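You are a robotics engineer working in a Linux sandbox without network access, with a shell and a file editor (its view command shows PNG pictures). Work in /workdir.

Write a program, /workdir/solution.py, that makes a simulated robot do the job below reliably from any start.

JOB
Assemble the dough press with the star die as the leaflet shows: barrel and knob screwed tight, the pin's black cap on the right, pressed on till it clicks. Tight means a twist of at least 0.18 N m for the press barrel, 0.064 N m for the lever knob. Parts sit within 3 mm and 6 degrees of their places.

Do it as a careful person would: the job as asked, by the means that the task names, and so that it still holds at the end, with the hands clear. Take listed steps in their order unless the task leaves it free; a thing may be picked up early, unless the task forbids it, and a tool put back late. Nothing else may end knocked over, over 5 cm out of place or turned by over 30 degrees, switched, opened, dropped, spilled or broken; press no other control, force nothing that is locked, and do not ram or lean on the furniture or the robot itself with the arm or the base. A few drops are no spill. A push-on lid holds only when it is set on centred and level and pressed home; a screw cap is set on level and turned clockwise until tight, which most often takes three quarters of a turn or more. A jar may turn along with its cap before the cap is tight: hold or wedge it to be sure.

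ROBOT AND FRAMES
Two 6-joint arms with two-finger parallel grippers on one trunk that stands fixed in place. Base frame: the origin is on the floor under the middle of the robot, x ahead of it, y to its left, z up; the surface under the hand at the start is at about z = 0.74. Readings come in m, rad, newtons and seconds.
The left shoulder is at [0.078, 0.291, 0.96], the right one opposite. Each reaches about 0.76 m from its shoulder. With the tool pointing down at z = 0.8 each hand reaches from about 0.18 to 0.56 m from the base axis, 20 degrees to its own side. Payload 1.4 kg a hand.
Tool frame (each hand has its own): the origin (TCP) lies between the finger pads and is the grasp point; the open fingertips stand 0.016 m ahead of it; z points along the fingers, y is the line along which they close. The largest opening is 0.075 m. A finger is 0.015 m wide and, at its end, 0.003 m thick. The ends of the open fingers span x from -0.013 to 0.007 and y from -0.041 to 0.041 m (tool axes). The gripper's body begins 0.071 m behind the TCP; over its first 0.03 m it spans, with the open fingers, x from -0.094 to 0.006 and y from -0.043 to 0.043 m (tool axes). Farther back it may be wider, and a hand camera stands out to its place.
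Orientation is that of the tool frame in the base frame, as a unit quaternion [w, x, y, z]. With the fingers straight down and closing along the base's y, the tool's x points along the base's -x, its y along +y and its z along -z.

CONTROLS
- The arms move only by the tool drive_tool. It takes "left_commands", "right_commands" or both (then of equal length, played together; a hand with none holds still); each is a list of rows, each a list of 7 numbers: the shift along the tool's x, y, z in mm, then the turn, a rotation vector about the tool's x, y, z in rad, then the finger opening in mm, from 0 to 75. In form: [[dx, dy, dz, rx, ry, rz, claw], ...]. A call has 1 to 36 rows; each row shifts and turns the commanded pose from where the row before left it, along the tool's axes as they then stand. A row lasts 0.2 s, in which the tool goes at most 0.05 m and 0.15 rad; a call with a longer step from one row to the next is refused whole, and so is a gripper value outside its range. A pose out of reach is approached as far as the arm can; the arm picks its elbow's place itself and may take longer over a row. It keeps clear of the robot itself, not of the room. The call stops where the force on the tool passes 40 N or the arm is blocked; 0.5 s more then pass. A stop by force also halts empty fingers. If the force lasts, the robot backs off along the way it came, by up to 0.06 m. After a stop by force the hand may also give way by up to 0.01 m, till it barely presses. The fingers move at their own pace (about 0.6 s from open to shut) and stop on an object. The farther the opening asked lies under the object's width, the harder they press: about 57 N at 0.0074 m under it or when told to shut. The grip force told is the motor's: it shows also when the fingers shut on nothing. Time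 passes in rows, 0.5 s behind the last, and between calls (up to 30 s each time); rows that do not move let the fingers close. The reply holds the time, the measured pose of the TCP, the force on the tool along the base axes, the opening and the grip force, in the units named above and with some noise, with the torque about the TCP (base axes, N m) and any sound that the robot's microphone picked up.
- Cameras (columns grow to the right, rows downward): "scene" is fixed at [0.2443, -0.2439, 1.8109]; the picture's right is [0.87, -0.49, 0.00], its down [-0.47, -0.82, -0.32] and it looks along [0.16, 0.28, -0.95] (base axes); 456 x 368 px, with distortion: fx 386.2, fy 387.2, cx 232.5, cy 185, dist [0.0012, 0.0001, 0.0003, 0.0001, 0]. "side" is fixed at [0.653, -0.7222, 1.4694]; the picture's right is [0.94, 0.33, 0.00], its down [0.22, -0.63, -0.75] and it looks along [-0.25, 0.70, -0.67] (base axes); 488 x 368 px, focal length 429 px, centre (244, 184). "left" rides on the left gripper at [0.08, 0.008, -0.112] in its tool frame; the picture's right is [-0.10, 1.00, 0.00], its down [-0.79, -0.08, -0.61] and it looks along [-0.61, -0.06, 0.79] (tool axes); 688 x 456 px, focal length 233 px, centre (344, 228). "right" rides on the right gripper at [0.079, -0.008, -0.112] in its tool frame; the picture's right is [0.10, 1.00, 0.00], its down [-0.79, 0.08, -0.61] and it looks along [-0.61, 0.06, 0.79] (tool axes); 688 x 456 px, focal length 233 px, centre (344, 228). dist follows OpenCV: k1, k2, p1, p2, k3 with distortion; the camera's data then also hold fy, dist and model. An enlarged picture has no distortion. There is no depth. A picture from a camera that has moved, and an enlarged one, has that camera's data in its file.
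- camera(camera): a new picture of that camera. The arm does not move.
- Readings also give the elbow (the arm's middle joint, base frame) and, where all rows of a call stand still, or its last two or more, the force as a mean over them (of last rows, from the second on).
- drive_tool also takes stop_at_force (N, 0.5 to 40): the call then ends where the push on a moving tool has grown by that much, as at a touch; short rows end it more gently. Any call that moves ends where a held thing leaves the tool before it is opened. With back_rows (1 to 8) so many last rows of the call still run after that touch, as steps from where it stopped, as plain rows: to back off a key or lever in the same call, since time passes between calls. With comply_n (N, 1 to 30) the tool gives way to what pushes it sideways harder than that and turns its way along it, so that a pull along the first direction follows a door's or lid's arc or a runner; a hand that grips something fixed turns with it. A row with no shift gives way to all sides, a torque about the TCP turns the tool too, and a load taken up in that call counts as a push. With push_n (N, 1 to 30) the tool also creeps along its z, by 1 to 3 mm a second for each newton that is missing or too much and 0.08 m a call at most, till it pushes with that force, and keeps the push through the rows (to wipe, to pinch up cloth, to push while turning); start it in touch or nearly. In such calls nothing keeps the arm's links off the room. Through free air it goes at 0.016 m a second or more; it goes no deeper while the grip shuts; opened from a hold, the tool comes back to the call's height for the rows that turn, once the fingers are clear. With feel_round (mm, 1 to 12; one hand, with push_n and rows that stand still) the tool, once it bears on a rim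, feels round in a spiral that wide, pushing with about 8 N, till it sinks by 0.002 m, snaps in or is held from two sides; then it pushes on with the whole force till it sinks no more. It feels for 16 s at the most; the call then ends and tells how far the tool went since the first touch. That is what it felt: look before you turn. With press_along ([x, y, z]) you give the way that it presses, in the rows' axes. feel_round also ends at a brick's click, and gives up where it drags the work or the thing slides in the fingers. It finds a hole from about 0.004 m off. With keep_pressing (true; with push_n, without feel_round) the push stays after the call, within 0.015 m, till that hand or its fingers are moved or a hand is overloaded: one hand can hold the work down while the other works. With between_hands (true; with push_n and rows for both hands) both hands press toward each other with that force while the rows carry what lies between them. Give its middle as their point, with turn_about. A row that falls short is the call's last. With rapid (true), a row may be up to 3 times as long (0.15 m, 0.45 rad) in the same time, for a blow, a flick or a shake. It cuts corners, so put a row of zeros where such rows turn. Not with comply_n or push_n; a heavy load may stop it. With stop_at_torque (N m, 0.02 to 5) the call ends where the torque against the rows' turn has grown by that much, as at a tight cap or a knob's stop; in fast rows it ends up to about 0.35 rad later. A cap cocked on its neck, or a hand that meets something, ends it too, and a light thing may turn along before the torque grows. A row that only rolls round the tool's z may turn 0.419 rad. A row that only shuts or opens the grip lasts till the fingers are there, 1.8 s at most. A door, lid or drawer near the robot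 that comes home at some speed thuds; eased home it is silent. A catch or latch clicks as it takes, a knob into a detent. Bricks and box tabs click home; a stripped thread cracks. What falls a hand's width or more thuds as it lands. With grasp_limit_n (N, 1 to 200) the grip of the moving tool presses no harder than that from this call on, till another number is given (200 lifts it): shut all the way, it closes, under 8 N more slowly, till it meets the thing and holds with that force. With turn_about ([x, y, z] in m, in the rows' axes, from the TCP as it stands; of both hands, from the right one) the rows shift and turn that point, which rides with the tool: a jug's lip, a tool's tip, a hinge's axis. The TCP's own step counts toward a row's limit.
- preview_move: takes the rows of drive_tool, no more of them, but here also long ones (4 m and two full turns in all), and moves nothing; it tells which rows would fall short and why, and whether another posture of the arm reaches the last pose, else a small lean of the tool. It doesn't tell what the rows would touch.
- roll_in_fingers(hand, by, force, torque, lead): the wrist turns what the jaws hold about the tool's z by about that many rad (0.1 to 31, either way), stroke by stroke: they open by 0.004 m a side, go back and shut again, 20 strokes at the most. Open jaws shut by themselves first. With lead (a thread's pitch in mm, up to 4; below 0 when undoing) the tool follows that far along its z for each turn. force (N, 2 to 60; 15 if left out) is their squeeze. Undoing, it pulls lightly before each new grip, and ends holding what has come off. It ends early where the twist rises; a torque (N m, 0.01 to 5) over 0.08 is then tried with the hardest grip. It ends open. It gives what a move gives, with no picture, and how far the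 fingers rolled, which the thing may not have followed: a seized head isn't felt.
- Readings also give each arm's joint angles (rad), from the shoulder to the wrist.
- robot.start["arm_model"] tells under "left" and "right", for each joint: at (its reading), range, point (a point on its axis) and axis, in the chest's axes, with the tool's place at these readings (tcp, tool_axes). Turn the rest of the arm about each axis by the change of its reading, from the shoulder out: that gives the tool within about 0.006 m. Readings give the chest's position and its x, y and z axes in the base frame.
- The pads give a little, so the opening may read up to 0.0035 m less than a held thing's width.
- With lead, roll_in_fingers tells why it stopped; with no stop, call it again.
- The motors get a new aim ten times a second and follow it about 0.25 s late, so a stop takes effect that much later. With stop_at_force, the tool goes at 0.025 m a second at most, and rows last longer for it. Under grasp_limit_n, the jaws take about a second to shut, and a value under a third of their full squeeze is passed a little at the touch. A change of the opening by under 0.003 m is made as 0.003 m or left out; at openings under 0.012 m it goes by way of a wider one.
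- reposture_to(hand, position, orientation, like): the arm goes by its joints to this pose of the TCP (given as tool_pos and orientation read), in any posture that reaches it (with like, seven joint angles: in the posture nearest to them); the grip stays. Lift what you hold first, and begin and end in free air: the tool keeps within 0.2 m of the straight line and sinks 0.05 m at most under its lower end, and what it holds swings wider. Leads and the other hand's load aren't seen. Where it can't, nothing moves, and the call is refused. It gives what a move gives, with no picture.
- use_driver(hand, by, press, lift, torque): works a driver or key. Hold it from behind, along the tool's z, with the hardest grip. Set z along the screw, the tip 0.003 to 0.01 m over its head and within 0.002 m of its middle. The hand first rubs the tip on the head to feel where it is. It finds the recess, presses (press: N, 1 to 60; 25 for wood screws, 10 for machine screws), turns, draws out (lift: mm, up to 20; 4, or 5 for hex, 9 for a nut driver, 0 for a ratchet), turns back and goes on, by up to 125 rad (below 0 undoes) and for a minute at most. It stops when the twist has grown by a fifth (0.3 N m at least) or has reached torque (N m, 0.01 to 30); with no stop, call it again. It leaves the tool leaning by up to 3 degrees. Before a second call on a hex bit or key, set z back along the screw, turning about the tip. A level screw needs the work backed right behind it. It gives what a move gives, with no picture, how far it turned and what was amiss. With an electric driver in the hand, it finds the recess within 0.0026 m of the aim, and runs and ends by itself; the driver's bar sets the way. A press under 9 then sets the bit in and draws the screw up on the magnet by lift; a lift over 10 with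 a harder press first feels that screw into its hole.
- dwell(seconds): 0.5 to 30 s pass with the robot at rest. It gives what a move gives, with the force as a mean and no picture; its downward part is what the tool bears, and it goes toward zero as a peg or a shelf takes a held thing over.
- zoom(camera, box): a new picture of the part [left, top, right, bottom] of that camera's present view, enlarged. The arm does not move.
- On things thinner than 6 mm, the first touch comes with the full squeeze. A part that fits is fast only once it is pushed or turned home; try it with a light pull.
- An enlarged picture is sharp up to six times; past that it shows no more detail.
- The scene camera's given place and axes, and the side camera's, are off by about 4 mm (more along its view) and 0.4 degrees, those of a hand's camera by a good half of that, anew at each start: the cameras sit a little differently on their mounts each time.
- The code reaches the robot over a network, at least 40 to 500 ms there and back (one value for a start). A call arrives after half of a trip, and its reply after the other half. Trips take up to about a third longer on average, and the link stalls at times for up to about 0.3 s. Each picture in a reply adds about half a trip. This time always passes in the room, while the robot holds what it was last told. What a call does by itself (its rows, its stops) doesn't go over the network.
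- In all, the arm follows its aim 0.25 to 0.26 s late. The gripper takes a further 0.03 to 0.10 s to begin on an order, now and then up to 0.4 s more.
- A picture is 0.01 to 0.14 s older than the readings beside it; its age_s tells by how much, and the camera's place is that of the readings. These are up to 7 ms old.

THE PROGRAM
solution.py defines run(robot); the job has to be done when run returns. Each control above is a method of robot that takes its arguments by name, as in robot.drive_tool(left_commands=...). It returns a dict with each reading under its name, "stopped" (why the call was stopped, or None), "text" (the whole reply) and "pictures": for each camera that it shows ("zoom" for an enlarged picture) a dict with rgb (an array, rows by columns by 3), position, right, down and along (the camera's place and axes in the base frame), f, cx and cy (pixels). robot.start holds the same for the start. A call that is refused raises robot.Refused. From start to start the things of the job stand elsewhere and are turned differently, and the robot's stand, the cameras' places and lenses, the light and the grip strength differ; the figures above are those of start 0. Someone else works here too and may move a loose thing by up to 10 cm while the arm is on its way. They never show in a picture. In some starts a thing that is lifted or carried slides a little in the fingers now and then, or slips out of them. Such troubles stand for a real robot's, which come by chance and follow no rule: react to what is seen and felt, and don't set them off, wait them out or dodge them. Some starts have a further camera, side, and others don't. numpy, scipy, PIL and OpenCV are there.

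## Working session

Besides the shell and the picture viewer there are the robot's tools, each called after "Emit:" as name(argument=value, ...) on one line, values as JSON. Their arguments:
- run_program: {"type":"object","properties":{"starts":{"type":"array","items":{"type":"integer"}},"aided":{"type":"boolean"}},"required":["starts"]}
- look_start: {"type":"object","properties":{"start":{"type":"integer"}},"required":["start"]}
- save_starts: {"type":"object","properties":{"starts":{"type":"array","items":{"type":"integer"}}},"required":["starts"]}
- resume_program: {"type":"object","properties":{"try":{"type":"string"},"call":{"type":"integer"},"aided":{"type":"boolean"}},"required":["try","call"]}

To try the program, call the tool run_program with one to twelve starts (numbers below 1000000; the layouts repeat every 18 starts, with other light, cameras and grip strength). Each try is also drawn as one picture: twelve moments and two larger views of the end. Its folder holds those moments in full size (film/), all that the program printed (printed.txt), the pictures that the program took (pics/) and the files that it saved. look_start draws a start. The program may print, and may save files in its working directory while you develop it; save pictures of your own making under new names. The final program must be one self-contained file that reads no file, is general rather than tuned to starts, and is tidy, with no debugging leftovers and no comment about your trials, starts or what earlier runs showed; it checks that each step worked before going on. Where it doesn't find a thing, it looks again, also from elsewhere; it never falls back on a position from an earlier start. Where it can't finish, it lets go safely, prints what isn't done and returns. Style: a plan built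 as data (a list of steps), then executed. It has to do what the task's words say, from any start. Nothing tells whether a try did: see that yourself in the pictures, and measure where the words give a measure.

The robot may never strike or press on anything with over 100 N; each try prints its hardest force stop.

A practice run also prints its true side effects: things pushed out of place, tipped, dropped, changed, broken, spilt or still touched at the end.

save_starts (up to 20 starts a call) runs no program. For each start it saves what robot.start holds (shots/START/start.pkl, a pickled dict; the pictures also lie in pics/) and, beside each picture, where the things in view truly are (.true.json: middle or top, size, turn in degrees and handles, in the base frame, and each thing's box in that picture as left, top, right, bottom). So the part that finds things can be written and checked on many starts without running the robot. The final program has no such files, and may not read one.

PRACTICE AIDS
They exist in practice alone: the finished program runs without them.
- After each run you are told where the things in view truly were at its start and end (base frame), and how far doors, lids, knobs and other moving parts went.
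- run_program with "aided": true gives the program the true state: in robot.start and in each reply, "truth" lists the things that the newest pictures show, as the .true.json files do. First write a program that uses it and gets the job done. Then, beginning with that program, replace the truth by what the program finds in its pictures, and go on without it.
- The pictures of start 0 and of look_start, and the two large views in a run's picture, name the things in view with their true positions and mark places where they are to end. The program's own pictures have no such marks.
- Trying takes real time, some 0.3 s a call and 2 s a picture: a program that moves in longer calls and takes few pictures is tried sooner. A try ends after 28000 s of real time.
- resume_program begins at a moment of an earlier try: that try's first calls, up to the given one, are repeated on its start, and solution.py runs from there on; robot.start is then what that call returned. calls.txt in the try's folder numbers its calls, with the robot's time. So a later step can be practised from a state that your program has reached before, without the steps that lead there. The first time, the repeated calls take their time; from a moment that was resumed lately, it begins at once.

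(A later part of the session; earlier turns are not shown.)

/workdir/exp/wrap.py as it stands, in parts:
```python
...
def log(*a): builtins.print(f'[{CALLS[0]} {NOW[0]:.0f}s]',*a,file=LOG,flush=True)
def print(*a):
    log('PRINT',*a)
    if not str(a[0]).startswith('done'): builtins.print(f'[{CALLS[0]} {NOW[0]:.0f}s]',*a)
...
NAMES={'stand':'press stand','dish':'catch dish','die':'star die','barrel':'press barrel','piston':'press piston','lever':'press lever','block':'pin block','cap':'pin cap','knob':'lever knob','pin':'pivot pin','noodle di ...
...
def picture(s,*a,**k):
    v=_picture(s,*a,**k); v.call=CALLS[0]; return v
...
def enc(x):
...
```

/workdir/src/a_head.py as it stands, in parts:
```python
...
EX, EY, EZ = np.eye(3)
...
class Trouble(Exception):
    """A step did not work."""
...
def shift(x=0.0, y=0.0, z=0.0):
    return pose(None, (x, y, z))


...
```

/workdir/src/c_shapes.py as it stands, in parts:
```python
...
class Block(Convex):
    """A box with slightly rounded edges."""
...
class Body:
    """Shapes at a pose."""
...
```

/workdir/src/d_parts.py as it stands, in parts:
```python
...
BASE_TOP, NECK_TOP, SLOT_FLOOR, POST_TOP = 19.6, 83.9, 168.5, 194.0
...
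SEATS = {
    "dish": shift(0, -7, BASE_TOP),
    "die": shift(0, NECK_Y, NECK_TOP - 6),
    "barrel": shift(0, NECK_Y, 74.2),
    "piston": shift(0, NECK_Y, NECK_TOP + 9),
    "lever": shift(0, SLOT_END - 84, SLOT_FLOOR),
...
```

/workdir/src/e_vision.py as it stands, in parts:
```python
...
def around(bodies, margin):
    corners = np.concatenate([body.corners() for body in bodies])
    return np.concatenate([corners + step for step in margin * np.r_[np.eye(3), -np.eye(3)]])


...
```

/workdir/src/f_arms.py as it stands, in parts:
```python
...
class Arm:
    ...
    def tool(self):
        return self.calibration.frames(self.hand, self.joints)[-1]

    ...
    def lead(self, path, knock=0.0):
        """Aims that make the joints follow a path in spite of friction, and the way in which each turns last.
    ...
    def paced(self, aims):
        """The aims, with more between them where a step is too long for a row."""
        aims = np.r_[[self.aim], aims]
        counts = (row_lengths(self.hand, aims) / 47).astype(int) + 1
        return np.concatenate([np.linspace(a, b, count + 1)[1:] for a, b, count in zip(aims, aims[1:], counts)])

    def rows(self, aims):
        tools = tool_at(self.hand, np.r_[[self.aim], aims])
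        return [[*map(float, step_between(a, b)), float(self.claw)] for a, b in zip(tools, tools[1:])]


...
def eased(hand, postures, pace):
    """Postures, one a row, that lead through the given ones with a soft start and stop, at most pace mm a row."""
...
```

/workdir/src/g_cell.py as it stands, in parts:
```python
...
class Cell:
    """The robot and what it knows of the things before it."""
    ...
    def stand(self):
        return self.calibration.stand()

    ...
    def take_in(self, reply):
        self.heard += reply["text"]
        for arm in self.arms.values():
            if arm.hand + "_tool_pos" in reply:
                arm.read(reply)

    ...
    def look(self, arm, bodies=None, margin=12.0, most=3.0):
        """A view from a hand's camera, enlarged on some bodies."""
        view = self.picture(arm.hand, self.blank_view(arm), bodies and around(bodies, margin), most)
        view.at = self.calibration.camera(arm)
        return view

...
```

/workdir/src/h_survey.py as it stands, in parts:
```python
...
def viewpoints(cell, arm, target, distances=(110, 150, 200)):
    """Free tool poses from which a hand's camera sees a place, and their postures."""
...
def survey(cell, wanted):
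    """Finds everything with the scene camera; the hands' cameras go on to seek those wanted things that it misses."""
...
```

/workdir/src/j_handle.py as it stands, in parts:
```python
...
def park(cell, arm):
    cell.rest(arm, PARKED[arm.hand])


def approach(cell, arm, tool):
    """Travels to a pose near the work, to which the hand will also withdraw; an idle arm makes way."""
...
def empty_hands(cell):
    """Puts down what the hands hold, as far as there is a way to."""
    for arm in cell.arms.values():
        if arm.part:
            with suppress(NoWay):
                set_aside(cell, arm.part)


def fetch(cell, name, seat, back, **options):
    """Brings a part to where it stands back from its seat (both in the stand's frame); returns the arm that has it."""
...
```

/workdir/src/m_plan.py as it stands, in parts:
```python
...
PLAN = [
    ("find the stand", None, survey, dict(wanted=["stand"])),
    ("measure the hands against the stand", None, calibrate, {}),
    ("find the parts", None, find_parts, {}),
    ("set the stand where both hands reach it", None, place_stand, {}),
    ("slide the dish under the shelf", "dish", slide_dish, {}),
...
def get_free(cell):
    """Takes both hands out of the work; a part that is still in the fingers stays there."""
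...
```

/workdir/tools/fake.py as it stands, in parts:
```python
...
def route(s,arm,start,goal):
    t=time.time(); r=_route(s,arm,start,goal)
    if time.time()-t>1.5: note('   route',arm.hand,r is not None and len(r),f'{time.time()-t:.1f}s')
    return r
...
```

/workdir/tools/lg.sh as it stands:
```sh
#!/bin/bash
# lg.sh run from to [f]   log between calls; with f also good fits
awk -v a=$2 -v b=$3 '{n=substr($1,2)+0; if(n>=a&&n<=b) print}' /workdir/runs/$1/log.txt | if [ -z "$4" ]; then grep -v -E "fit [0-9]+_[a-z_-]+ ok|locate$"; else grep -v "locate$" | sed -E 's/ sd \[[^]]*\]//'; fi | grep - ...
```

View /workdir/view/a.png

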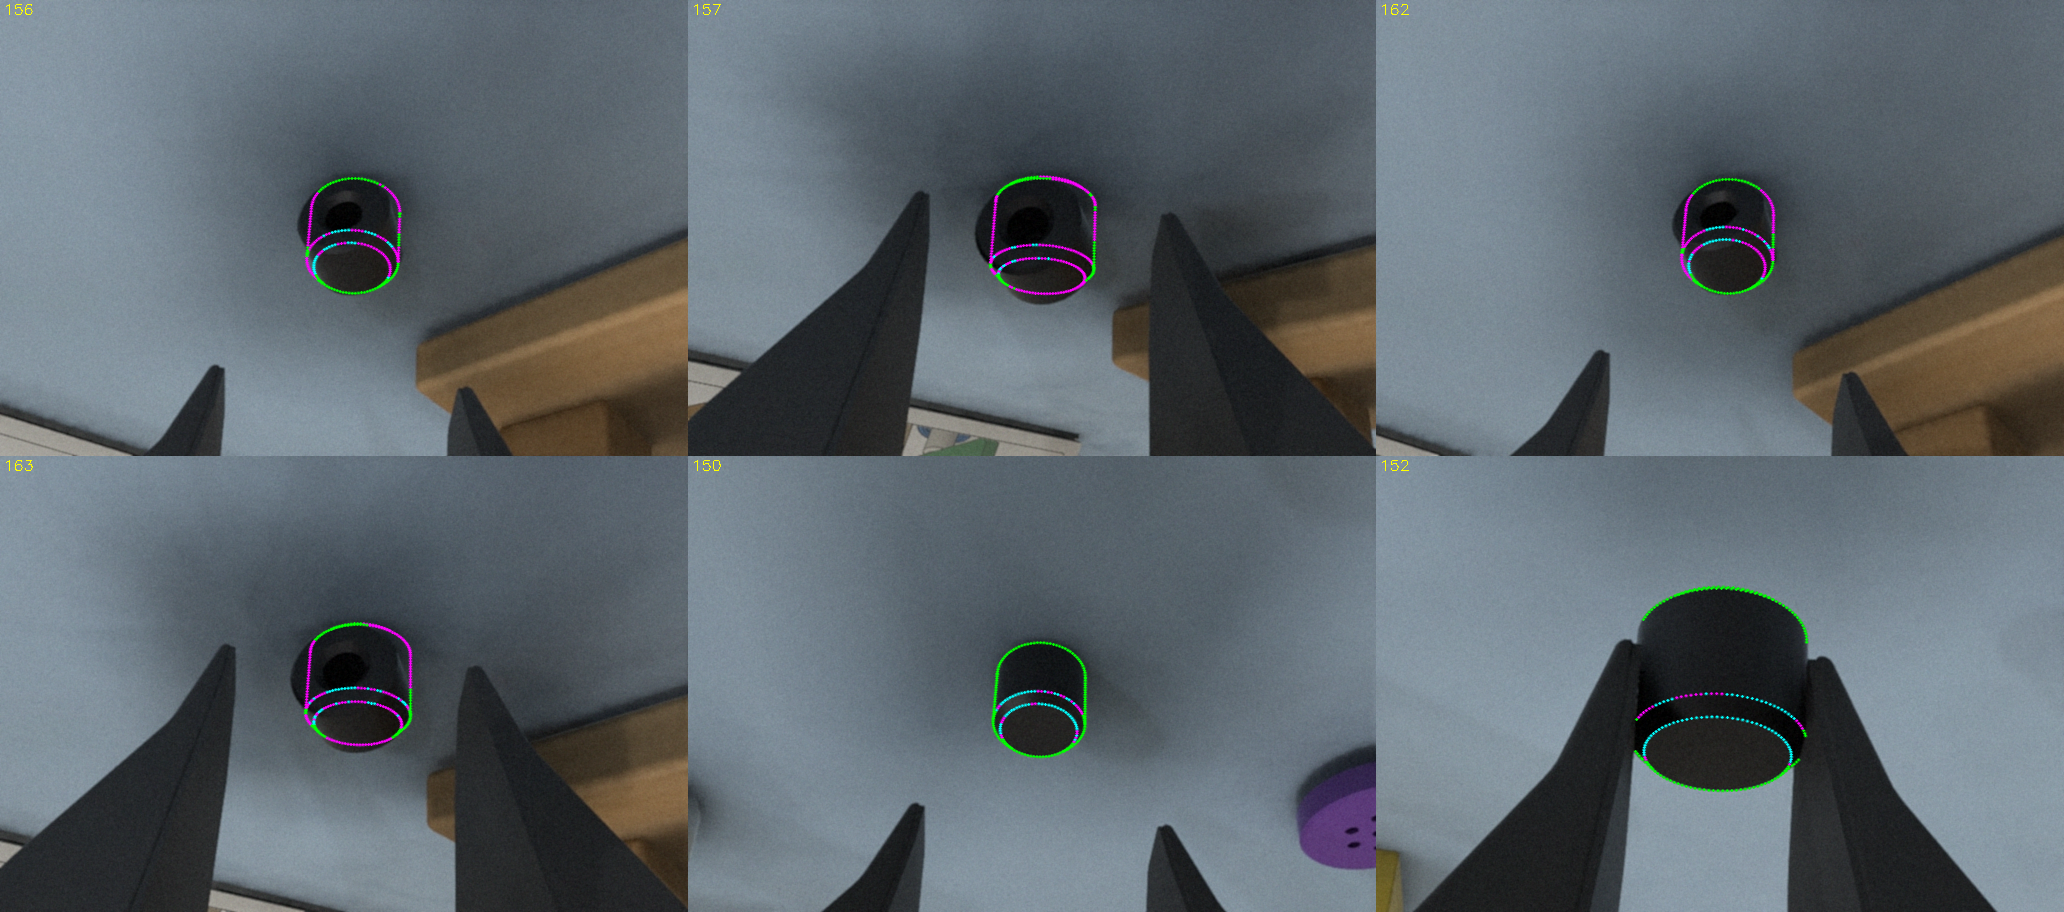

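```bash
cd /workdir; cat > exp/drop.py <<'E'
# dev only: drop each part once in mid travel, then take pictures of it
DROP=[None]; RNG=np.random.default_rng(int(os.getcwd().split('start')[-1]) if 'start' in os.getcwd() else 0)
_go=Cell.go
def go(s,arm,goal):
    if not (DROP[0] and arm.part==DROP[0]): return _go(s,arm,goal)
    DROP[0]=None; arm.exit=None
    path=eased(arm.hand,s.route(arm,arm.joints,goal),38.0); aims=arm.paced(arm.lead(path)[0])
    k=int(RNG.integers(2,max(min(len(aims)-2,11),3))); aims=aims[:k+2]; rows=arm.rows(aims)
    for r in rows[k:]: r[6]=min(arm.gap+14,75.0)
    arm.claw=rows[-1][6]; s.take_in(s.robot.drive_tool(**{arm.hand+'_commands':rows})); arm.aim=aims[-1]
    log('INJECTED DROP',arm.part,'at',arm.tool[:3,3].round()); arm.part,arm.load=None,None
    raise Trouble('dropped')
Cell.go=go
FETCH={'dish':lambda c:fetch(c,'dish',shift(0,-68,BASE_TOP),35*EZ),'die':lambda c:fetch(c,'die',SEATS['die'],31*EZ),'barrel':lambda c:fetch(c,'barrel',SEATS['barrel']@shift(z=6.8),32*EZ),
 'piston':lambda c:fetch(c,'piston',SEATS['piston'],69*EZ),'lever':lambda c:fetch(c,'lever',SEATS['lever']@shift(y=-4),45*EZ),'pin':lambda c:fetch(c,'pin',shift(-3)@SEATS['pin'],-66*EX,hand='left'),
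 'cap':lambda c:fetch(c,'cap',shift(3)@SEATS['cap'],28*EX,hand='right'),'knob':lambda c:fetch(c,'knob',SEATS['knob']@shift(z=4),30*EZ,sweep=8)}
NDROP=[0]
def dumpview(v): return dict(rgb=v.rgb.astype(np.uint8),at=v.at,f=v.f,centre=v.centre,table=v.table)
def drop_test(cell,name):
  for rep in range(3 if name in('knob','cap') else 1):
    DROP[0]=name
    try: FETCH[name](cell)
    except Trouble: pass
    get_free(cell)
    if DROP[0]:
        DROP[0]=None; empty_hands(cell); return
    cell.robot.dwell(seconds=1.5)
    TRUTH.pop(NAMES[name],None); survey(cell,['stand']); t=TRUTH.get(NAMES[name])
    print('DROPPED',name,t and (t['centre'],t['yaw'],t['tilt']),'found' if name in cell.loose else 'not found')
    if not t: return
    off=cell.stand[:3,3]-np.r_[1000*np.array(TRUTH['press stand']['centre'][:2]),740]; c=1000*np.array(t['centre'])+off
    ball=[Body([Block('white',*[(-r,r) for r in [500*max(t['size'])]*3])],shift(*c))]
    whole=cell.picture('scene'); views=[whole,cell.picture('scene',whole,around(ball,30),5.0)]
    for arm in cell.arms.values():
        tools,joints=viewpoints(cell,arm,c,(70,110))
        if not len(tools): continue
        eyes=(tools@arm.mount)[:,:3,3]; taken=[np.median(eyes,0)]
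        for choose in (np.argmin,np.argmax):
            i=choose(cdist(eyes,taken).min(1)); taken.append(eyes[i])
            with suppress(Trouble):
                approach(cell,arm,tools[i]); arm.exit=None; v=cell.look(arm,ball,15); v.hand=(arm.hand,arm.tool,arm.gap); views.append(v)
        park(cell,arm)
    NDROP[0]+=1; enc.cal=False
    pickle.dump(dict(name=name,truth=t,centre=c,cell=enc(cell),views=[dumpview(v)|{'hand':getattr(v,'hand',None)} for v in views]),open(f'drop_{NDROP[0]}_{name}.pkl','wb'))
    if t['tilt']>5:
        cell.loose.pop(name,None) if name in('cap','knob','dish','die','lever') else None
        return
PLAN[4:-1]=[('drop '+n,None,drop_test,dict(name=n)) for n in ('knob','cap','lever','piston','die','dish','pin','barrel')]
TRIES=2
E
cat tools/build.py; echo "LAST=99; RESUME=None" > /tmp/opts.py; python3 tools/build.py /tmp/opts.py exp/wrap.py exp/drop.py
```

```text
import sys,glob
# build.py [extra files...]  -> solution.py ; "only=abc" limits the parts
only=[a[5:] for a in sys.argv[1:] if a.startswith('only=')]
out=[a[4:] for a in sys.argv[1:] if a.startswith('out=')]
parts=sorted(glob.glob('/workdir/src/?_*.py'))
if only: parts=[p for p in parts if p.split('/')[-1][0] in only[0]]
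txt=''.join(open(p).read() for p in parts)
for f in sys.argv[1:]:
    if '=' not in f: txt+='\n\n'+open(f).read()
open(out[0] if out else '/workdir/solution.py','w').write(txt)
```

Emit:
run_program(starts=[0,2,5,7,9,11], aided=true)

```text
start 0: the program ran to its end; ended at 531 s after 274 calls; force stops 0; side effects: none; picture: runs/033_start0/film.png
truly, at the start (base frame, m): press stand middle [0.488, 0.072, 0.837], turned -90.0 degrees; catch dish middle [0.634, 0.193, 0.751], turned 121.0 degrees; star die middle [0.325, -0.003, 0.747], turned 147.0 degrees; press piston middle [0.591, -0.231, 0.777], turned -70.0 degrees; press lever middle [0.308, 0.255, 0.756], turned 178.0 degrees; pivot pin middle [0.418, 0.215, 0.78], turned 63.0 degrees; press barrel middle [0.585, -0.085, 0.766], turned 24.0 degrees; pin cap middle [0.438, -0.214, 0.749], turned -80.0 degrees; lever knob middle [0.456, -0.069, 0.757], turned 126.0 degrees; salt dough tub middle [0.358, -0.38, 0.771], turned -78.0 degrees; pin block middle [0.418, 0.215, 0.762], turned -117.0 degrees; brown carton left bottom flap middle [0.323, -0.565, 0.748], turned to 0.0 degrees (shut 90.0, open 0.0); brown carton front bottom flap middle [0.319, -0.595, 0.742], turned to 0.0 degrees (shut 90.0, open 0.0); brown carton left wall middle [0.403, -0.565, 0.748], turned to 2.0 degrees (shut 90.0, open 0.0); play colour box middle [0.483, -0.375, 0.765], turned -97.0 degrees; brown carton middle [0.403, -0.595, 0.742], turned -90.0 degrees
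truly, at the end (base frame, m): press stand middle [0.573, 0.101, 0.837], turned -134.0 degrees; catch dish middle [0.653, 0.292, 0.751], turned 119.0 degrees; star die middle [0.417, -0.045, 0.747], turned 128.0 degrees; press piston middle [0.581, -0.226, 0.777], turned -88.0 degrees; press lever middle [0.604, 0.234, 0.748], turned -10.0 degrees; pivot pin middle [0.458, 0.203, 0.748], turned 126.0 degrees; press barrel middle [0.56, -0.054, 0.766], turned 107.0 degrees; pin cap middle [0.438, -0.211, 0.749], turned -81.0 degrees; lever knob middle [0.359, -0.128, 0.758], turned 140.0 degrees; door lever middle [0.089, 0.522, 1.021], turned to -0.0 degrees (shut 0.0, open 40.0); salt dough tub middle [0.358, -0.38, 0.771], turned -78.0 degrees; pin block middle [0.417, 0.214, 0.762], turned -118.0 degrees; noodle die middle [0.325, -0.153, 0.747], turned 90.0 degrees; brown carton left bottom flap middle [0.323, -0.565, 0.748], turned to 0.0 degrees (shut 90.0, open 0.0); brown carton front bottom flap middle [0.319, -0.595, 0.742], turned to 0.0 degrees (shut 90.0, open 0.0); play colour box middle [0.494, -0.413, 0.765], turned -95.0 degrees
truly, parts that move: brown carton left bottom flap turns from 90 (shut) to 0 (open) degrees: 0 at the start, 0 to 0 on the way, 0 at the end; brown carton front bottom flap turns from 90 (shut) to 0 (open) degrees: 0 at the start, 0 to 0 on the way, 0 at the end; brown carton left wall turns from 90 (shut) to 0 (open) degrees: 2 at the start, 2 to 2 on the way, 2 at the end; door lever turns from 0 (shut) to 40 (open) degrees: -0 at the start, -0 to -0 on the way, -0 at the end; brown carton left top flap turns from 90 (shut) to 0 (open) degrees: 0 at the start, 0 to 0 on the way, 0 at the end; brown carton front top flap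 turns from 90 (shut) to 0 (open) degrees: 0 at the start, 0 to 0 on the way, 0 at the end
[62 89s] DROPPED knob ([0.359, -0.128, 0.758], 140.0, 141) found
[121 230s] DROPPED lever ([0.541, 0.211, 0.748], -30.0, 90) not found
[183 352s] DROPPED die ([0.417, -0.045, 0.747], 128.0, 0) found
[219 420s] DROPPED dish ([0.653, 0.292, 0.751], 119.0, 0) found
[248 465s] DROPPED pin ([0.458, 0.203, 0.748], 126.0, 97) found
end 274 531s cpu 20

start 2: the program ran to its end; ended at 604 s after 292 calls; force stops 0; side effects: none; picture: runs/033_start2/film.png
truly, at the start (base frame, m): press stand middle [0.55, -0.004, 0.837], turned -80.0 degrees; catch dish middle [0.351, 0.069, 0.751], turned 118.0 degrees; star die middle [0.347, -0.071, 0.747], turned -156.0 degrees; press piston middle [0.545, -0.242, 0.777], turned 45.0 degrees; press lever middle [0.465, 0.244, 0.756], turned 18.0 degrees; pivot pin middle [0.601, 0.148, 0.78], turned 118.0 degrees; press barrel middle [0.647, -0.137, 0.766], turned -109.0 degrees; pin cap middle [0.512, -0.161, 0.749], turned 43.0 degrees; lever knob middle [0.427, -0.135, 0.757], turned 18.0 degrees; noodle die middle [0.378, -0.2, 0.747], turned 90.0 degrees; salt dough tub middle [0.408, -0.43, 0.771], turned -78.0 degrees; door lever middle [0.138, 0.472, 1.021], turned to -0.0 degrees (shut 0.0, open 40.0); pin block middle [0.601, 0.148, 0.762], turned -62.0 degrees; play colour box middle [0.533, -0.425, 0.765], turned -97.0 degrees
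truly, at the end (base frame, m): press stand middle [0.502, 0.017, 0.837], turned -109.0 degrees; catch dish middle [0.37, 0.053, 0.751], turned 120.0 degrees; star die middle [0.398, -0.11, 0.747], turned -152.0 degrees; press piston middle [0.48, -0.224, 0.757], turned 111.0 degrees; press lever middle [0.459, 0.243, 0.756], turned 16.0 degrees; pivot pin middle [0.669, -0.028, 0.748], turned -165.0 degrees; press barrel middle [0.376, -0.045, 0.766], turned 173.0 degrees; pin cap middle [0.595, -0.101, 0.749], turned -102.0 degrees; lever knob middle [0.185, 0.015, 0.063], turned 67.0 degrees; door lever middle [0.138, 0.472, 1.021], turned to -0.0 degrees (shut 0.0, open 40.0); salt dough tub middle [0.408, -0.43, 0.771], turned -78.0 degrees; noodle die middle [0.378, -0.2, 0.747], turned 90.0 degrees; door middle [-0.15, 0.472, 0.999], turned to 0.0 degrees (shut 0.0, open 100.0); play colour box middle [0.533, -0.425, 0.765], turned -97.0 degrees; brown carton left bottom flap middle [0.373, -0.615, 0.748], turned to 0.0 degrees (shut 90.0, open 0.0); brown carton front bottom flap middle [0.369, -0.645, 0.742], turned to 0.0 degrees (shut 90.0, open 0.0)
truly, parts that move: door lever turns from 0 (shut) to 40 (open) degrees: -0 at the start, -0 to -0 on the way, -0 at the end; door turns from 0 (shut) to 100 (open) degrees: 0 at the start, 0 to 0 on the way, 0 at the end; brown carton left bottom flap turns from 90 (shut) to 0 (open) degrees: 0 at the start, 0 to 0 on the way, 0 at the end; brown carton front bottom flap turns from 90 (shut) to 0 (open) degrees: 0 at the start, 0 to 0 on the way, 0 at the end; brown carton left wall turns from 90 (shut) to 0 (open) degrees: 2 at the start, 2 to 2 on the way, 2 at the end; brown carton left top flap turns from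 90 (shut) to 0 (open) degrees: 0 at the start, 0 to 0 on the way, 0 at the end
[66 132s] DROPPED knob ([0.185, 0.015, 0.063], 67.0, 180) not found
[89 170s] DROPPED cap ([0.592, -0.105, 0.749], -130.0, 180) found
[123 248s] DROPPED lever ([0.459, 0.243, 0.756], 16.0, 0) found
[156 317s] DROPPED piston ([0.48, -0.224, 0.757], 111.0, 90) found
[190 389s] DROPPED die ([0.398, -0.11, 0.747], -152.0, 0) found
[224 459s] DROPPED dish ([0.37, 0.053, 0.751], 120.0, 0) found
[257 528s] DROPPED pin ([0.669, -0.028, 0.748], -165.0, 97) found
[279 570s] DROPPED barrel ([0.376, -0.045, 0.766], 173.0, 93) found
end 292 604s cpu 23

start 5: the program ran to its end; ended at 510 s after 307 calls; force stops 0; side effects: none; picture: runs/033_start5/film.png
truly, at the start (base frame, m): press stand middle [0.507, 0.091, 0.837], turned -93.0 degrees; catch dish middle [0.288, 0.168, 0.751], turned 102.0 degrees; star die middle [0.462, -0.161, 0.747], turned 91.0 degrees; press piston middle [0.406, 0.219, 0.777], turned 180.0 degrees; press lever middle [0.346, 0.335, 0.756], turned 97.0 degrees; pivot pin middle [0.515, 0.203, 0.78], turned 117.0 degrees; press barrel middle [0.588, -0.067, 0.766], turned 137.0 degrees; pin cap middle [0.397, -0.178, 0.749], turned -41.0 degrees; lever knob middle [0.466, -0.088, 0.757], turned 25.0 degrees; salt dough tub middle [0.358, -0.38, 0.771], turned -78.0 degrees; brown carton left bottom flap middle [0.323, -0.565, 0.748], turned to 0.0 degrees (shut 90.0, open 0.0); brown carton front bottom flap middle [0.319, -0.595, 0.742], turned to 0.0 degrees (shut 90.0, open 0.0); brown carton left wall middle [0.403, -0.565, 0.748], turned to 2.0 degrees (shut 90.0, open 0.0); brown carton middle [0.403, -0.595, 0.742], turned -90.0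 degrees; play colour box middle [0.483, -0.375, 0.765], turned -97.0 degrees; pin block middle [0.515, 0.203, 0.762], turned -63.0 degrees
truly, at the end (base frame, m): press stand middle [0.45, 0.071, 0.837], turned -105.0 degrees; catch dish middle [0.311, 0.151, 0.751], turned 111.0 degrees; star die middle [0.476, -0.047, 0.747], turned 108.0 degrees; press piston middle [0.459, 0.195, 0.757], turned 165.0 degrees; press lever middle [0.349, 0.335, 0.756], turned 91.0 degrees; pivot pin middle [0.569, 0.169, 0.748], turned 12.0 degrees; press barrel middle [0.656, -0.03, 0.766], turned -153.0 degrees; pin cap middle [0.41, 0.002, 0.751], turned -31.0 degrees; lever knob middle [0.34, -0.029, 0.757], turned 100.0 degrees; door lever middle [0.088, 0.522, 1.021], turned to -0.0 degrees (shut 0.0, open 40.0); salt dough tub middle [0.358, -0.38, 0.771], turned -78.0 degrees; noodle die middle [0.328, -0.15, 0.747], turned 90.0 degrees; play colour box middle [0.483, -0.375, 0.765], turned -97.0 degrees; brown carton left bottom flap middle [0.323, -0.565, 0.748], turned to 0.0 degrees (shut 90.0, open 0.0); brown carton front bottom flap middle [0.319, -0.595, 0.742], turned to 0.0 degrees (shut 90.0, open 0.0); brown carton left wall middle [0.403, -0.565, 0.748], turned to 2.0 degrees (shut 90.0, open 0.0)
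truly, parts that move: brown carton left bottom flap turns from 90 (shut) to 0 (open) degrees: 0 at the start, 0 to 0 on the way, 0 at the end; brown carton front bottom flap turns from 90 (shut) to 0 (open) degrees: 0 at the start, 0 to 0 on the way, 0 at the end; brown carton left wall turns from 90 (shut) to 0 (open) degrees: 2 at the start, 2 to 2 on the way, 2 at the end; brown carton left top flap turns from 90 (shut) to 0 (open) degrees: 0 at the start, 0 to 0 on the way, 0 at the end; door lever turns from 0 (shut) to 40 (open) degrees: -0 at the start, -0 to -0 on the way, -0 at the end
[70 106s] DROPPED knob ([0.34, -0.029, 0.757], 100.0, 90) found
[107 165s] DROPPED cap ([0.464, -0.039, 0.751], 128.0, 90) found
[143 226s] DROPPED lever ([0.349, 0.335, 0.756], 91.0, 0) found
[176 282s] DROPPED piston ([0.459, 0.195, 0.757], 165.0, 90) found
[210 335s] DROPPED die ([0.476, -0.047, 0.747], 108.0, 0) found
[243 392s] DROPPED dish ([0.311, 0.151, 0.751], 111.0, 0) found
[273 445s] DROPPED pin ([0.569, 0.169, 0.748], 12.0, 97) found
[299 492s] DROPPED barrel ([0.656, -0.03, 0.766], -153.0, 93) found
end 307 510s cpu 25

start 7: the program ran to its end; ended at 742 s after 389 calls; force stops 0; side effects: press knob on the floor; picture: runs/033_start7/film.png
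truly, at the start (base frame, m): press stand middle [0.496, 0.088, 0.837], turned -88.0 degrees; catch dish middle [0.326, 0.316, 0.751], turned -92.0 degrees; star die middle [0.31, -0.022, 0.747], turned 122.0 degrees; press piston middle [0.44, -0.127, 0.777], turned 175.0 degrees; press lever middle [0.445, 0.376, 0.756], turned 55.0 degrees; pivot pin middle [0.544, 0.265, 0.78], turned 51.0 degrees; press barrel middle [0.528, -0.046, 0.775], turned 87.0 degrees; pin cap middle [0.443, -0.027, 0.749], turned -164.0 degrees; lever knob middle [0.382, -0.013, 0.757], turned 116.0 degrees; salt dough tub middle [0.358, -0.33, 0.771], turned -78.0 degrees; brown carton left bottom flap middle [0.323, -0.515, 0.748], turned to 0.0 degrees (shut 90.0, open 0.0); brown carton front bottom flap middle [0.319, -0.545, 0.742], turned to 0.0 degrees (shut 90.0, open 0.0); brown carton left wall middle [0.403, -0.515, 0.748], turned to 2.0 degrees (shut 90.0, open 0.0); play colour box middle [0.483, -0.325, 0.765], turned -97.0 degrees; brown carton left top flap middle [0.483, -0.515, 0.748], turned to 0.0 degrees (shut 90.0, open 0.0); pin block middle [0.544, 0.265, 0.762], turned -129.0 degrees
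truly, at the end (base frame, m): press stand middle [0.45, 0.114, 0.837], turned -101.0 degrees; catch dish middle [0.376, 0.21, 0.761], turned -117.0 degrees; star die middle [0.416, -0.018, 0.747], turned -96.0 degrees; press piston middle [0.486, -0.03, 0.757], turned -174.0 degrees; press lever middle [0.423, 0.331, 0.756], turned 27.0 degrees; pivot pin middle [0.622, 0.39, 0.748], turned -11.0 degrees; press barrel middle [0.528, -0.046, 0.775], turned 87.0 degrees; pin cap middle [0.483, 0.031, 0.751], turned 171.0 degrees; lever knob middle [0.76, 0.475, 0.017], turned -172.0 degrees; door lever middle [0.089, 0.572, 1.021], turned to -0.0 degrees (shut 0.0, open 40.0); pin block middle [0.54, 0.263, 0.762], turned -129.0 degrees; noodle die middle [0.328, -0.1, 0.747], turned 90.0 degrees
truly, parts that move: brown carton left bottom flap turns from 90 (shut) to 0 (open) degrees: 0 at the start, 0 to 0 on the way, 0 at the end; brown carton front bottom flap turns from 90 (shut) to 0 (open) degrees: 0 at the start, 0 to 0 on the way, 0 at the end; brown carton left wall turns from 90 (shut) to 0 (open) degrees: 2 at the start, 2 to 2 on the way, 2 at the end; brown carton left top flap turns from 90 (shut) to 0 (open) degrees: 0 at the start, 0 to 0 on the way, 0 at the end; brown carton front top flap turns from 90 (shut) to 0 (open) degrees: 0 at the start, 0 to 0 on the way, 0 at the end; door lever turns from 0 (shut) to 40 (open) degrees: -0 at the start, -0 to -0 on the way, -0 at the end
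[75 96s] DROPPED knob ([0.76, 0.475, 0.017], -172.0, 110) not found
[99 122s] DROPPED cap ([0.483, 0.031, 0.751], 171.0, 90) found
[139 179s] DROPPED lever ([0.423, 0.331, 0.756], 27.0, 0) found
[179 234s] DROPPED piston ([0.419, 0.022, 0.757], 164.0, 90) found
[192 249s] trouble with 'drop piston': row 1 steps farther than a row can; nothing moved
[223 281s] DROPPED piston ([0.455, -0.034, 0.757], -169.0, 90) found
[257 336s] DROPPED die ([0.416, -0.018, 0.747], -96.0, 0) found
[290 387s] DROPPED dish ([0.376, 0.21, 0.761], -118.0, 25) not found
[322 435s] DROPPED pin ([0.622, 0.39, 0.748], -11.0, 97) found
[331 447s] trouble with 'drop barrel': row 8 steps farther than a row can; nothing moved
[387 738s] while withdrawing: a move leads out of reach
end 389 742s cpu 24

start 9: the program ran to its end; ended at 632 s after 462 calls; force stops 0; side effects: none; picture: runs/033_start9/film.png
truly, at the start (base frame, m): press stand middle [0.517, 0.052, 0.837], turned -82.0 degrees; catch dish middle [0.347, 0.351, 0.751], turned 46.0 degrees; star die middle [0.396, -0.153, 0.747], turned 57.0 degrees; press piston middle [0.284, 0.005, 0.777], turned 74.0 degrees; press lever middle [0.451, 0.186, 0.756], turned -78.0 degrees; pivot pin middle [0.321, 0.077, 0.78], turned 75.0 degrees; press barrel middle [0.559, -0.122, 0.766], turned 112.0 degrees; pin cap middle [0.421, -0.255, 0.749], turned 124.0 degrees; lever knob middle [0.475, -0.099, 0.757], turned 34.0 degrees; pin block middle [0.321, 0.077, 0.762], turned -105.0 degrees; noodle die middle [0.328, -0.15, 0.747], turned 90.0 degrees; salt dough tub middle [0.358, -0.38, 0.771], turned -78.0 degrees; play colour box middle [0.483, -0.375, 0.765], turned -97.0 degrees
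truly, at the end (base frame, m): press stand middle [0.474, 0.122, 0.837], turned -113.0 degrees; catch dish middle [0.397, 0.257, 0.751], turned 13.0 degrees; star die middle [0.459, -0.056, 0.747], turned 78.0 degrees; press piston middle [0.386, 0.037, 0.777], turned 92.0 degrees; press lever middle [0.509, 0.251, 0.756], turned -104.0 degrees; pivot pin middle [0.403, 0.054, 0.748], turned -156.0 degrees; press barrel middle [0.603, -0.105, 0.766], turned 24.0 degrees; pin cap middle [0.556, -0.143, 0.749], turned 129.0 degrees; lever knob middle [0.574, -0.062, 0.757], turned 18.0 degrees; door lever middle [0.088, 0.522, 1.021], turned to -0.0 degrees (shut 0.0, open 40.0); salt dough tub middle [0.358, -0.38, 0.771], turned -78.0 degrees; noodle die middle [0.328, -0.15, 0.747], turned 90.0 degrees; play colour box middle [0.483, -0.375, 0.765], turned -97.0 degrees; brown carton left bottom flap middle [0.323, -0.565, 0.748], turned to 0.0 degrees (shut 90.0, open 0.0); pin block middle [0.315, 0.078, 0.762], turned -99.0 degrees; brown carton front bottom flap middle [0.319, -0.595, 0.742], turned to 0.0 degrees (shut 90.0, open 0.0)
truly, parts that move: door lever turns from 0 (shut) to 40 (open) degrees: -0 at the start, -0 to -0 on the way, -0 at the end; brown carton left top flap turns from 90 (shut) to 0 (open) degrees: 0 at the start, 0 to 0 on the way, 0 at the end; brown carton left bottom flap turns from 90 (shut) to 0 (open) degrees: 0 at the start, 0 to 0 on the way, 0 at the end; brown carton front bottom flap turns from 90 (shut) to 0 (open) degrees: 0 at the start, 0 to 0 on the way, 0 at the end; brown carton left wall turns from 90 (shut) to 0 (open) degrees: 2 at the start, 2 to 2 on the way, 2 at the end
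[20 14s] trouble with 'measure the hands against the stand': the stand is not where it was
[102 144s] DROPPED knob ([0.354, -0.035, 0.757], 58.0, 0) found
[133 195s] DROPPED knob ([0.404, 0.061, 0.757], 107.0, 0) found
[164 244s] DROPPED knob ([0.574, -0.062, 0.757], 18.0, 110) found
[198 295s] DROPPED cap ([0.556, -0.143, 0.749], 129.0, 0) not found
[301 400s] DROPPED lever ([0.509, 0.251, 0.756], -104.0, 0) found
[337 451s] DROPPED piston ([0.386, 0.037, 0.777], 92.0, 0) found
[372 499s] DROPPED die ([0.459, -0.056, 0.747], 78.0, 0) found
[407 550s] DROPPED dish ([0.397, 0.257, 0.751], 13.0, 0) found
[443 603s] DROPPED pin ([0.403, 0.054, 0.748], -156.0, 97) found
end 462 632s cpu 32

start 11: the program ran to its end; ended at 552 s after 299 calls; force stops 0; side effects: none; picture: runs/033_start11/film.png
truly, at the start (base frame, m): press stand middle [0.511, 0.023, 0.837], turned -84.0 degrees; catch dish middle [0.385, 0.173, 0.751], turned -62.0 degrees; star die middle [0.34, -0.063, 0.747], turned -60.0 degrees; press piston middle [0.564, -0.326, 0.777], turned 24.0 degrees; press lever middle [0.451, 0.299, 0.756], turned -49.0 degrees; pivot pin middle [0.484, 0.159, 0.78], turned 94.0 degrees; press barrel middle [0.591, -0.108, 0.766], turned 88.0 degrees; pin cap middle [0.418, -0.129, 0.749], turned 172.0 degrees; lever knob middle [0.506, -0.11, 0.757], turned -57.0 degrees; salt dough tub middle [0.408, -0.43, 0.771], turned -78.0 degrees; pin block middle [0.484, 0.159, 0.762], turned -86.0 degrees; brown carton left bottom flap middle [0.373, -0.615, 0.748], turned to 0.0 degrees (shut 90.0, open 0.0); brown carton front bottom flap middle [0.369, -0.645, 0.742], turned to 0.0 degrees (shut 90.0, open 0.0); brown carton left wall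 middle [0.453, -0.615, 0.748], turned to 2.0 degrees (shut 90.0, open 0.0); play colour box middle [0.533, -0.425, 0.765], turned -97.0 degrees; brown carton middle [0.453, -0.645, 0.742], turned -90.0 degrees
truly, at the end (base frame, m): press stand middle [0.377, 0.033, 0.837], turned -112.0 degrees; catch dish middle [0.398, 0.123, 0.751], turned -74.0 degrees; star die middle [0.383, -0.14, 0.747], turned -35.0 degrees; press piston middle [0.431, -0.166, 0.757], turned 106.0 degrees; press lever middle [0.449, 0.297, 0.756], turned -49.0 degrees; pivot pin middle [0.506, 0.132, 0.748], turned 91.0 degrees; press barrel middle [0.564, -0.178, 0.766], turned -1.0 degrees; pin cap middle [0.313, -0.136, 0.751], turned -5.0 degrees; lever knob middle [0.465, -0.191, 0.757], turned 158.0 degrees; door lever middle [0.139, 0.472, 1.021], turned to -0.0 degrees (shut 0.0, open 40.0); salt dough tub middle [0.408, -0.43, 0.771], turned -78.0 degrees; noodle die middle [0.378, -0.2, 0.747], turned 90.0 degrees; play colour box middle [0.533, -0.425, 0.765], turned -97.0 degrees; brown carton left bottom flap middle [0.373, -0.615, 0.748], turned to 0.0 degrees (shut 90.0, open 0.0); brown carton left wall middle [0.453, -0.615, 0.748], turned to 2.0 degrees (shut 90.0, open 0.0); brown carton front bottom flap middle [0.369, -0.645, 0.742], turned to 0.0 degrees (shut 90.0, open 0.0)
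truly, parts that move: brown carton left bottom flap turns from 90 (shut) to 0 (open) degrees: 0 at the start, 0 to 0 on the way, 0 at the end; brown carton front bottom flap turns from 90 (shut) to 0 (open) degrees: 0 at the start, 0 to 0 on the way, 0 at the end; brown carton left wall turns from 90 (shut) to 0 (open) degrees: 2 at the start, 2 to 2 on the way, 2 at the end; door lever turns from 0 (shut) to 40 (open) degrees: -0 at the start, -0 to -0 on the way, -0 at the end; door turns from 0 (shut) to 100 (open) degrees: 0 at the start, 0 to 0 on the way, 0 at the end; brown carton left top flap turns from 90 (shut) to 0 (open) degrees: 0 at the start, 0 to 0 on the way, 0 at the end; brown carton front top flap turns from 90 (shut) to 0 (open) degrees: 0 at the start, 0 to 0 on the way, 0 at the end
[65 115s] DROPPED knob ([0.465, -0.191, 0.757], 158.0, 180) found
[101 176s] DROPPED cap ([0.43, -0.08, 0.751], 172.0, 90) found
[155 269s] DROPPED piston ([0.428, -0.157, 0.757], 101.0, 90) found
[190 338s] DROPPED die ([0.383, -0.14, 0.747], -35.0, 0) found
[222 400s] DROPPED dish ([0.398, 0.123, 0.751], -74.0, 0) found
[252 459s] DROPPED pin ([0.506, 0.132, 0.748], 91.0, 97) found
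[290 530s] DROPPED barrel ([0.564, -0.178, 0.766], -1.0, 93) found
end 299 552s cpu 20
```

```bash
cd /workdir; for s in 0 2 5 7 9 11; do echo "== $s"; grep -E "TROUBLE|STOP|TRUE-MOVE (press stand|play|salt|noodle|pin block)|STEP [4-9]|STEP 1[0-9]" runs/033_start$s/log.txt | grep -v "TROUBLE dropped" | sed -E 's/ +/ /g; s/ cpu [0-9]+//' | cut -c1-150 | awk '{ if ($3=="STEP") printf "%s ", $6; else print }'; echo; done | head -120
```

```text
== 0
knob [54 76s] TRUE-MOVE noodle die 4 mm to [ 325. -153. 747.] tilt 0
cap [80 124s] TRUE-MOVE play colour box 28 mm to [ 490. -402. 765.] tilt 0
[81 130s] TRUE-MOVE play colour box 12 mm to [ 494. -413. 765.] tilt 0
[98 191s] TROUBLE the fingers missed the cap close_on<pick<fetch<drop_test
lever [129 247s] TRUE-MOVE press stand 27 mm to [509. 65. 852.] tilt 10
[131 251s] TRUE-MOVE press stand 108 mm to [596. 129. 845.] tilt 5
[133 256s] TRUE-MOVE press stand 37 mm to [573. 101. 837.] tilt 0
piston [157 314s] TROUBLE the piston is not where it was see_loose<close_on<pick<fetch<drop_test
die dish pin barrel [270 520s] TROUBLE the barrel is not where it was see_loose<close_on<pick<fetch<drop_test
the 
== 2
knob cap lever piston die dish pin barrel the 
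== 5
knob cap lever piston die dish pin barrel the 
== 7
knob cap lever piston piston die dish pin barrel barrel [384 734s] TROUBLE the fingers missed the barrel close_on<pick<fetch<drop_test
[387 738s] TROUBLE a move leads out of reach drive<move<withdraw<get_free<drop_test
the 
== 9
[18 14s] TRUE-MOVE press stand 59 mm to [477. 9. 837.] tilt 0
[19 14s] TRUE-MOVE press stand 19 mm to [463. -4. 838.] tilt 1
[20 14s] TROUBLE the stand is not where it was see_stand<calibrate
[80 115s] TRUE-MOVE press stand 4 mm to [474. 122. 837.] tilt 0
knob cap [271 367s] TROUBLE not found: cap survey<find<fetch<drop_test
lever piston die dish pin barrel [460 628s] TROUBLE no way to take the barrel fetch<drop_test
the 
== 11
knob cap lever [127 226s] STOP drive_tool stopped in row 5 (left hand): the held thing left the tool; the commanded pose is now the measured one
[127 226s] TROUBLE the left arm was stopped: stopped in row 5 (left hand): the held thing left the tool; the commanded pose is now the measured one mo
piston die dish pin barrel [282 515s] STOP drive_tool stopped in row 8 (right hand): the held thing left the tool; the commanded pose is now the measured one
[288 530s] TRUE-MOVE press stand 80 mm to [377. 33. 837.] tilt 0
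the 
```

```bash
cd /workdir; tools/lg.sh 033_start0 76 160 f | cut -c1-150 | grep -v -E "locate|_stand ok" | head -50; awk '$1>=76 && $1<=98' runs/033_start0/moves.txt | cut -c1-130;  awk '$1>=121 && $1<=134' runs/033_start0/moves.txt | cut -c1-130
```

```text
[77 117s] plan_haul cap .. -> <cap right hold 5 mark 0.69 rest None> 
[79 121s] fit 0043_cap ok sup 0.98 cov 0.83 n 171 f 697 moved [-0.9 -1.1 -2.3 -0.1 -0. -0.] sight
[80 124s] TRUE-MOVE play colour box 28 mm to [490. -402. 765.] tilt 0
[81 130s] TRUE-MOVE play colour box 12 mm to [494. -413. 765.] tilt 0
[85 146s] fit 0044_cap ok sup 0.98 cov 0.82 n 208 f 699 moved [1.3 0.5 -0.9 -0.1 -0. 0.] sight
[91 169s] fit 0045_cap ok sup 0.98 cov 0.80 n 210 f 699 moved [0.2 0.4 -0.3 -0. -0. -0.] sight
[97 190s] fit 0046_cap ok sup 0.98 cov 0.80 n 150 f 697 moved [-0.6 3.1 -0.6 -0.1 -0.1 0.] sight
[98 191s] TROUBLE the fingers missed the cap close_on<pick<fetch<drop_test
[102 198s] true stand [488. 72. -90.] believed [492.34 74.93 -89.69]
[102 198s] STEP 6 drop lever cpu 6
[103 198s] plan_haul lever .. -> <lever left hold 10 mark 0.74 rest None> 
[105 203s] fit 0047_lever ok sup 0.92 cov 0.80 n 496 f 448 moved [5.3 1.2 0.3 -0.2 -0.8 0.3] sight
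[109 209s] fit 0048_lever ok sup 0.94 cov 0.83 n 531 f 375 moved [1.2 -0.2 0.1 0.1 0.1 0.2] sight
[112 213s] fit 0049_lever ok sup 0.73 cov 0.82 n 474 f 430 moved [1.1 -0.2 -0.2 0.2 0.1 -0.2] see_load
[112 213s] pick <lever left hold 10 mark 0.74 rest None> 
[113 216s] INJECTED DROP lever at [459. 179. 941.]
[113 216s] TROUBLE dropped go<travel<approach<fetch<drop_test
[121 230s] survey .. 
[121 230s] PRINT DROPPED lever ([0.541, 0.211, 0.748], -30.0, 90) not found
[129 247s] TRUE-MOVE press stand 27 mm to [509. 65. 852.] tilt 10
[131 251s] TRUE-MOVE press stand 108 mm to [596. 129. 845.] tilt 5
[131 251s] TRUE-MOVE catch dish 122 mm to [721. 279. 751.] tilt 0
[131 251s] TRUE-MOVE press lever 67 mm to [604. 234. 748.] tilt 90
[133 256s] TRUE-MOVE press stand 37 mm to [573. 101. 837.] tilt 0
[133 256s] true stand [573. 101. -134.] believed [492.43 74.96 -89.73]
[133 256s] STEP 7 drop piston cpu 9
[136 256s] plan_haul piston .. -> <piston right hold 4 mark 0.74 rest None> 
[138 261s] fit 0057_piston ok sup 0.92 cov 0.89 n 301 f 699 moved [-0.6 1.6 -1.8 -0.3 0.1 0.3] sight
[144 282s] fit 0058_piston ok sup 0.90 cov 0.85 n 317 f 511 moved [-0.1 2.5 1.1 -0.2 -0.2 0.] sight
[146 289s] TRUE-MOVE press piston 5 mm to [588. -223. 778.] tilt 3
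[150 300s] fit 0059_piston ok sup 0.94 cov 0.85 n 302 f 531 moved [-2. 10.3 0.6 -0.3 -0.2 0.1] sight
[152 306s] TRUE-MOVE press piston 7 mm to [585. -208. 779.] tilt 9
[156 314s] fit 0060_piston BAD sup 0.13 cov 0.59 n 349 f 561 moved [-4.7 -8.9 -0.1 0.1 0. -0.1] sight
[157 314s] fit 0061_piston BAD sup 0.35 cov 0.84 n 196 f 410 moved [0.2 15.2 0.3 -0. -0.1 -0.2] sight
[157 314s] TROUBLE the piston is not where it was see_loose<close_on<pick<fetch<drop_test
[159 318s] TRUE-MOVE press piston 8 mm to [585. -210. 777.] tilt 0
[160 320s] true stand [573. 101. -134.] believed [492.42 74.75 -89.85]
[160 320s] STEP 8 drop die cpu 10
78 {} right n12 claw 48 pos [ 461.4 -273.7  804.7] F [0.5 0.3 0.9] T [-0.03  0.05  0.03] gap 48.1 grip 0.1
80 {} right n8 claw 48 pos [ 460.5 -282.4  766.3] F [-0.5 -0.3  0.4] T [ 0.03  0.03 -0.02] gap 48.1 grip 0.1
81 {} right n29 claw 48 pos [ 456.2 -265.8  761.1] F [ 1.1 -0.2 -0.5] T [-0.02 -0.02  0.  ] gap 48.1 grip 0.1
82 {} right n23 claw 48 pos [ 459.4 -263.7  765.9] F [0.2 0.6 0.6] T [-0.01 -0.03  0.  ] gap 48.1 grip 0.1
83 {} right n23 claw 48 pos [ 458.6 -258.9  766.7] F [ 1.7  0.1 -0.1] T [-0.03  0.    0.01] gap 48.1 grip 0.0
84 {} right n22 claw 48 pos [ 459.4 -260.5  767.9] F [0.3 0.3 0.4] T [0.01 0.04 0.02] gap 48.1 grip 0.1
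86 {} right n6 claw 48 pos [ 466.2 -268.2  772.6] F [ 0.4 -0.2 -1.2] T [-0.01 -0.01  0.01] gap 48.1 grip 0.1
87 {} right n26 claw 48 pos [ 454.7 -259.   759.9] F [ 0.8  0.2 -0.1] T [0.01 0.01 0.  ] gap 48.1 grip 0.0
88 {} right n21 claw 48 pos [ 458.6 -256.4  767.6] F [ 2.   0.4 -0.7] T [ 0.02  0.01 -0.01] gap 48.1 grip 0.0
89 {} right n21 claw 48 pos [ 455.3 -254.1  762.3] F [-0.2 -0.2  0.5] T [-0.01  0.    0.01] gap 48.1 grip 0.1
90 {} right n19 claw 48 pos [ 457.6 -253.9  768.7] F [ 1.2 -0.1 -0.9] T [-0.02 -0.01 -0.01] gap 48.1 grip 0.1
92 {} right n5 claw 48 pos [ 460.6 -262.2  769.1] F [ 0.8  0.3 -0.4] T [0.02 0.01 0.04] gap 48.1 grip 0.0
93 {} right n23 claw 48 pos [ 453.3 -250.7  761.3] F [-0.4  0.4  0.1] T [-0.01 -0.01 -0.03] gap 48.1 grip 0.0
94 {} right n18 claw 48 pos [ 456.2 -249.   766.4] F [-0.1  0.3  0.6] T [ 0.03 -0.02 -0.02] gap 48.1 grip 0.1
95 {} right n17 claw 48 pos [ 452.7 -249.   763.2] F [0.8 0.2 0.5] T [0.01 0.   0.  ] gap 48.1 grip 0.1
96 {} right n17 claw 48 pos [ 443.1 -248.2  762.9] F [ 0.2  0.  -0.7] T [-0.01 -0.07 -0.01] gap 48.1 grip 0.0
98 {'grasp_limit_n': 60.0} right n1 claw 0 pos [ 442.9 -248.1  762.8] F [ 0.  -0.2 -0.2] T [-0.02 -0.02  0.02] gap 0.0 grip 44.3
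124 {} left n15 claw 42 pos [503.5 201.  859.8] F [-0.7  0.1  0.4] T [0.03 0.03 0.  ] gap 41.6 grip 0.0
126 {} left n12 claw 42 pos [520.8 239.4 858.4] F [-4.5  0.5 -0.7] T [ 0.   -0.05  0.02] gap 41.6 grip 0.0
128 {} left n12 claw 42 pos [ 225.2  334.4 1011.3] F [0.7 0.5 1.4] T [-0.01  0.   -0.03] gap 41.6 grip 0.0
129 {} right n18 claw 48 pos [553.2 120.4 863.8] F [-4.5 -2.1  2. ] T [-0.04 -0.13 -0.04] gap 48.3 grip 0.0
131 {} right n10 claw 48 pos [526.5 108.5 818. ] F [ 2.3  1.7 -0.9] T [0.02 0.02 0.02] gap 48.3 grip 0.1
133 {} right n21 claw 48 pos [ 238.1 -358.2 1006.3] F [ 1.2 -0.2  0.6] T [-0.01 -0.02  0.  ] gap 48.3 grip 0.0
```

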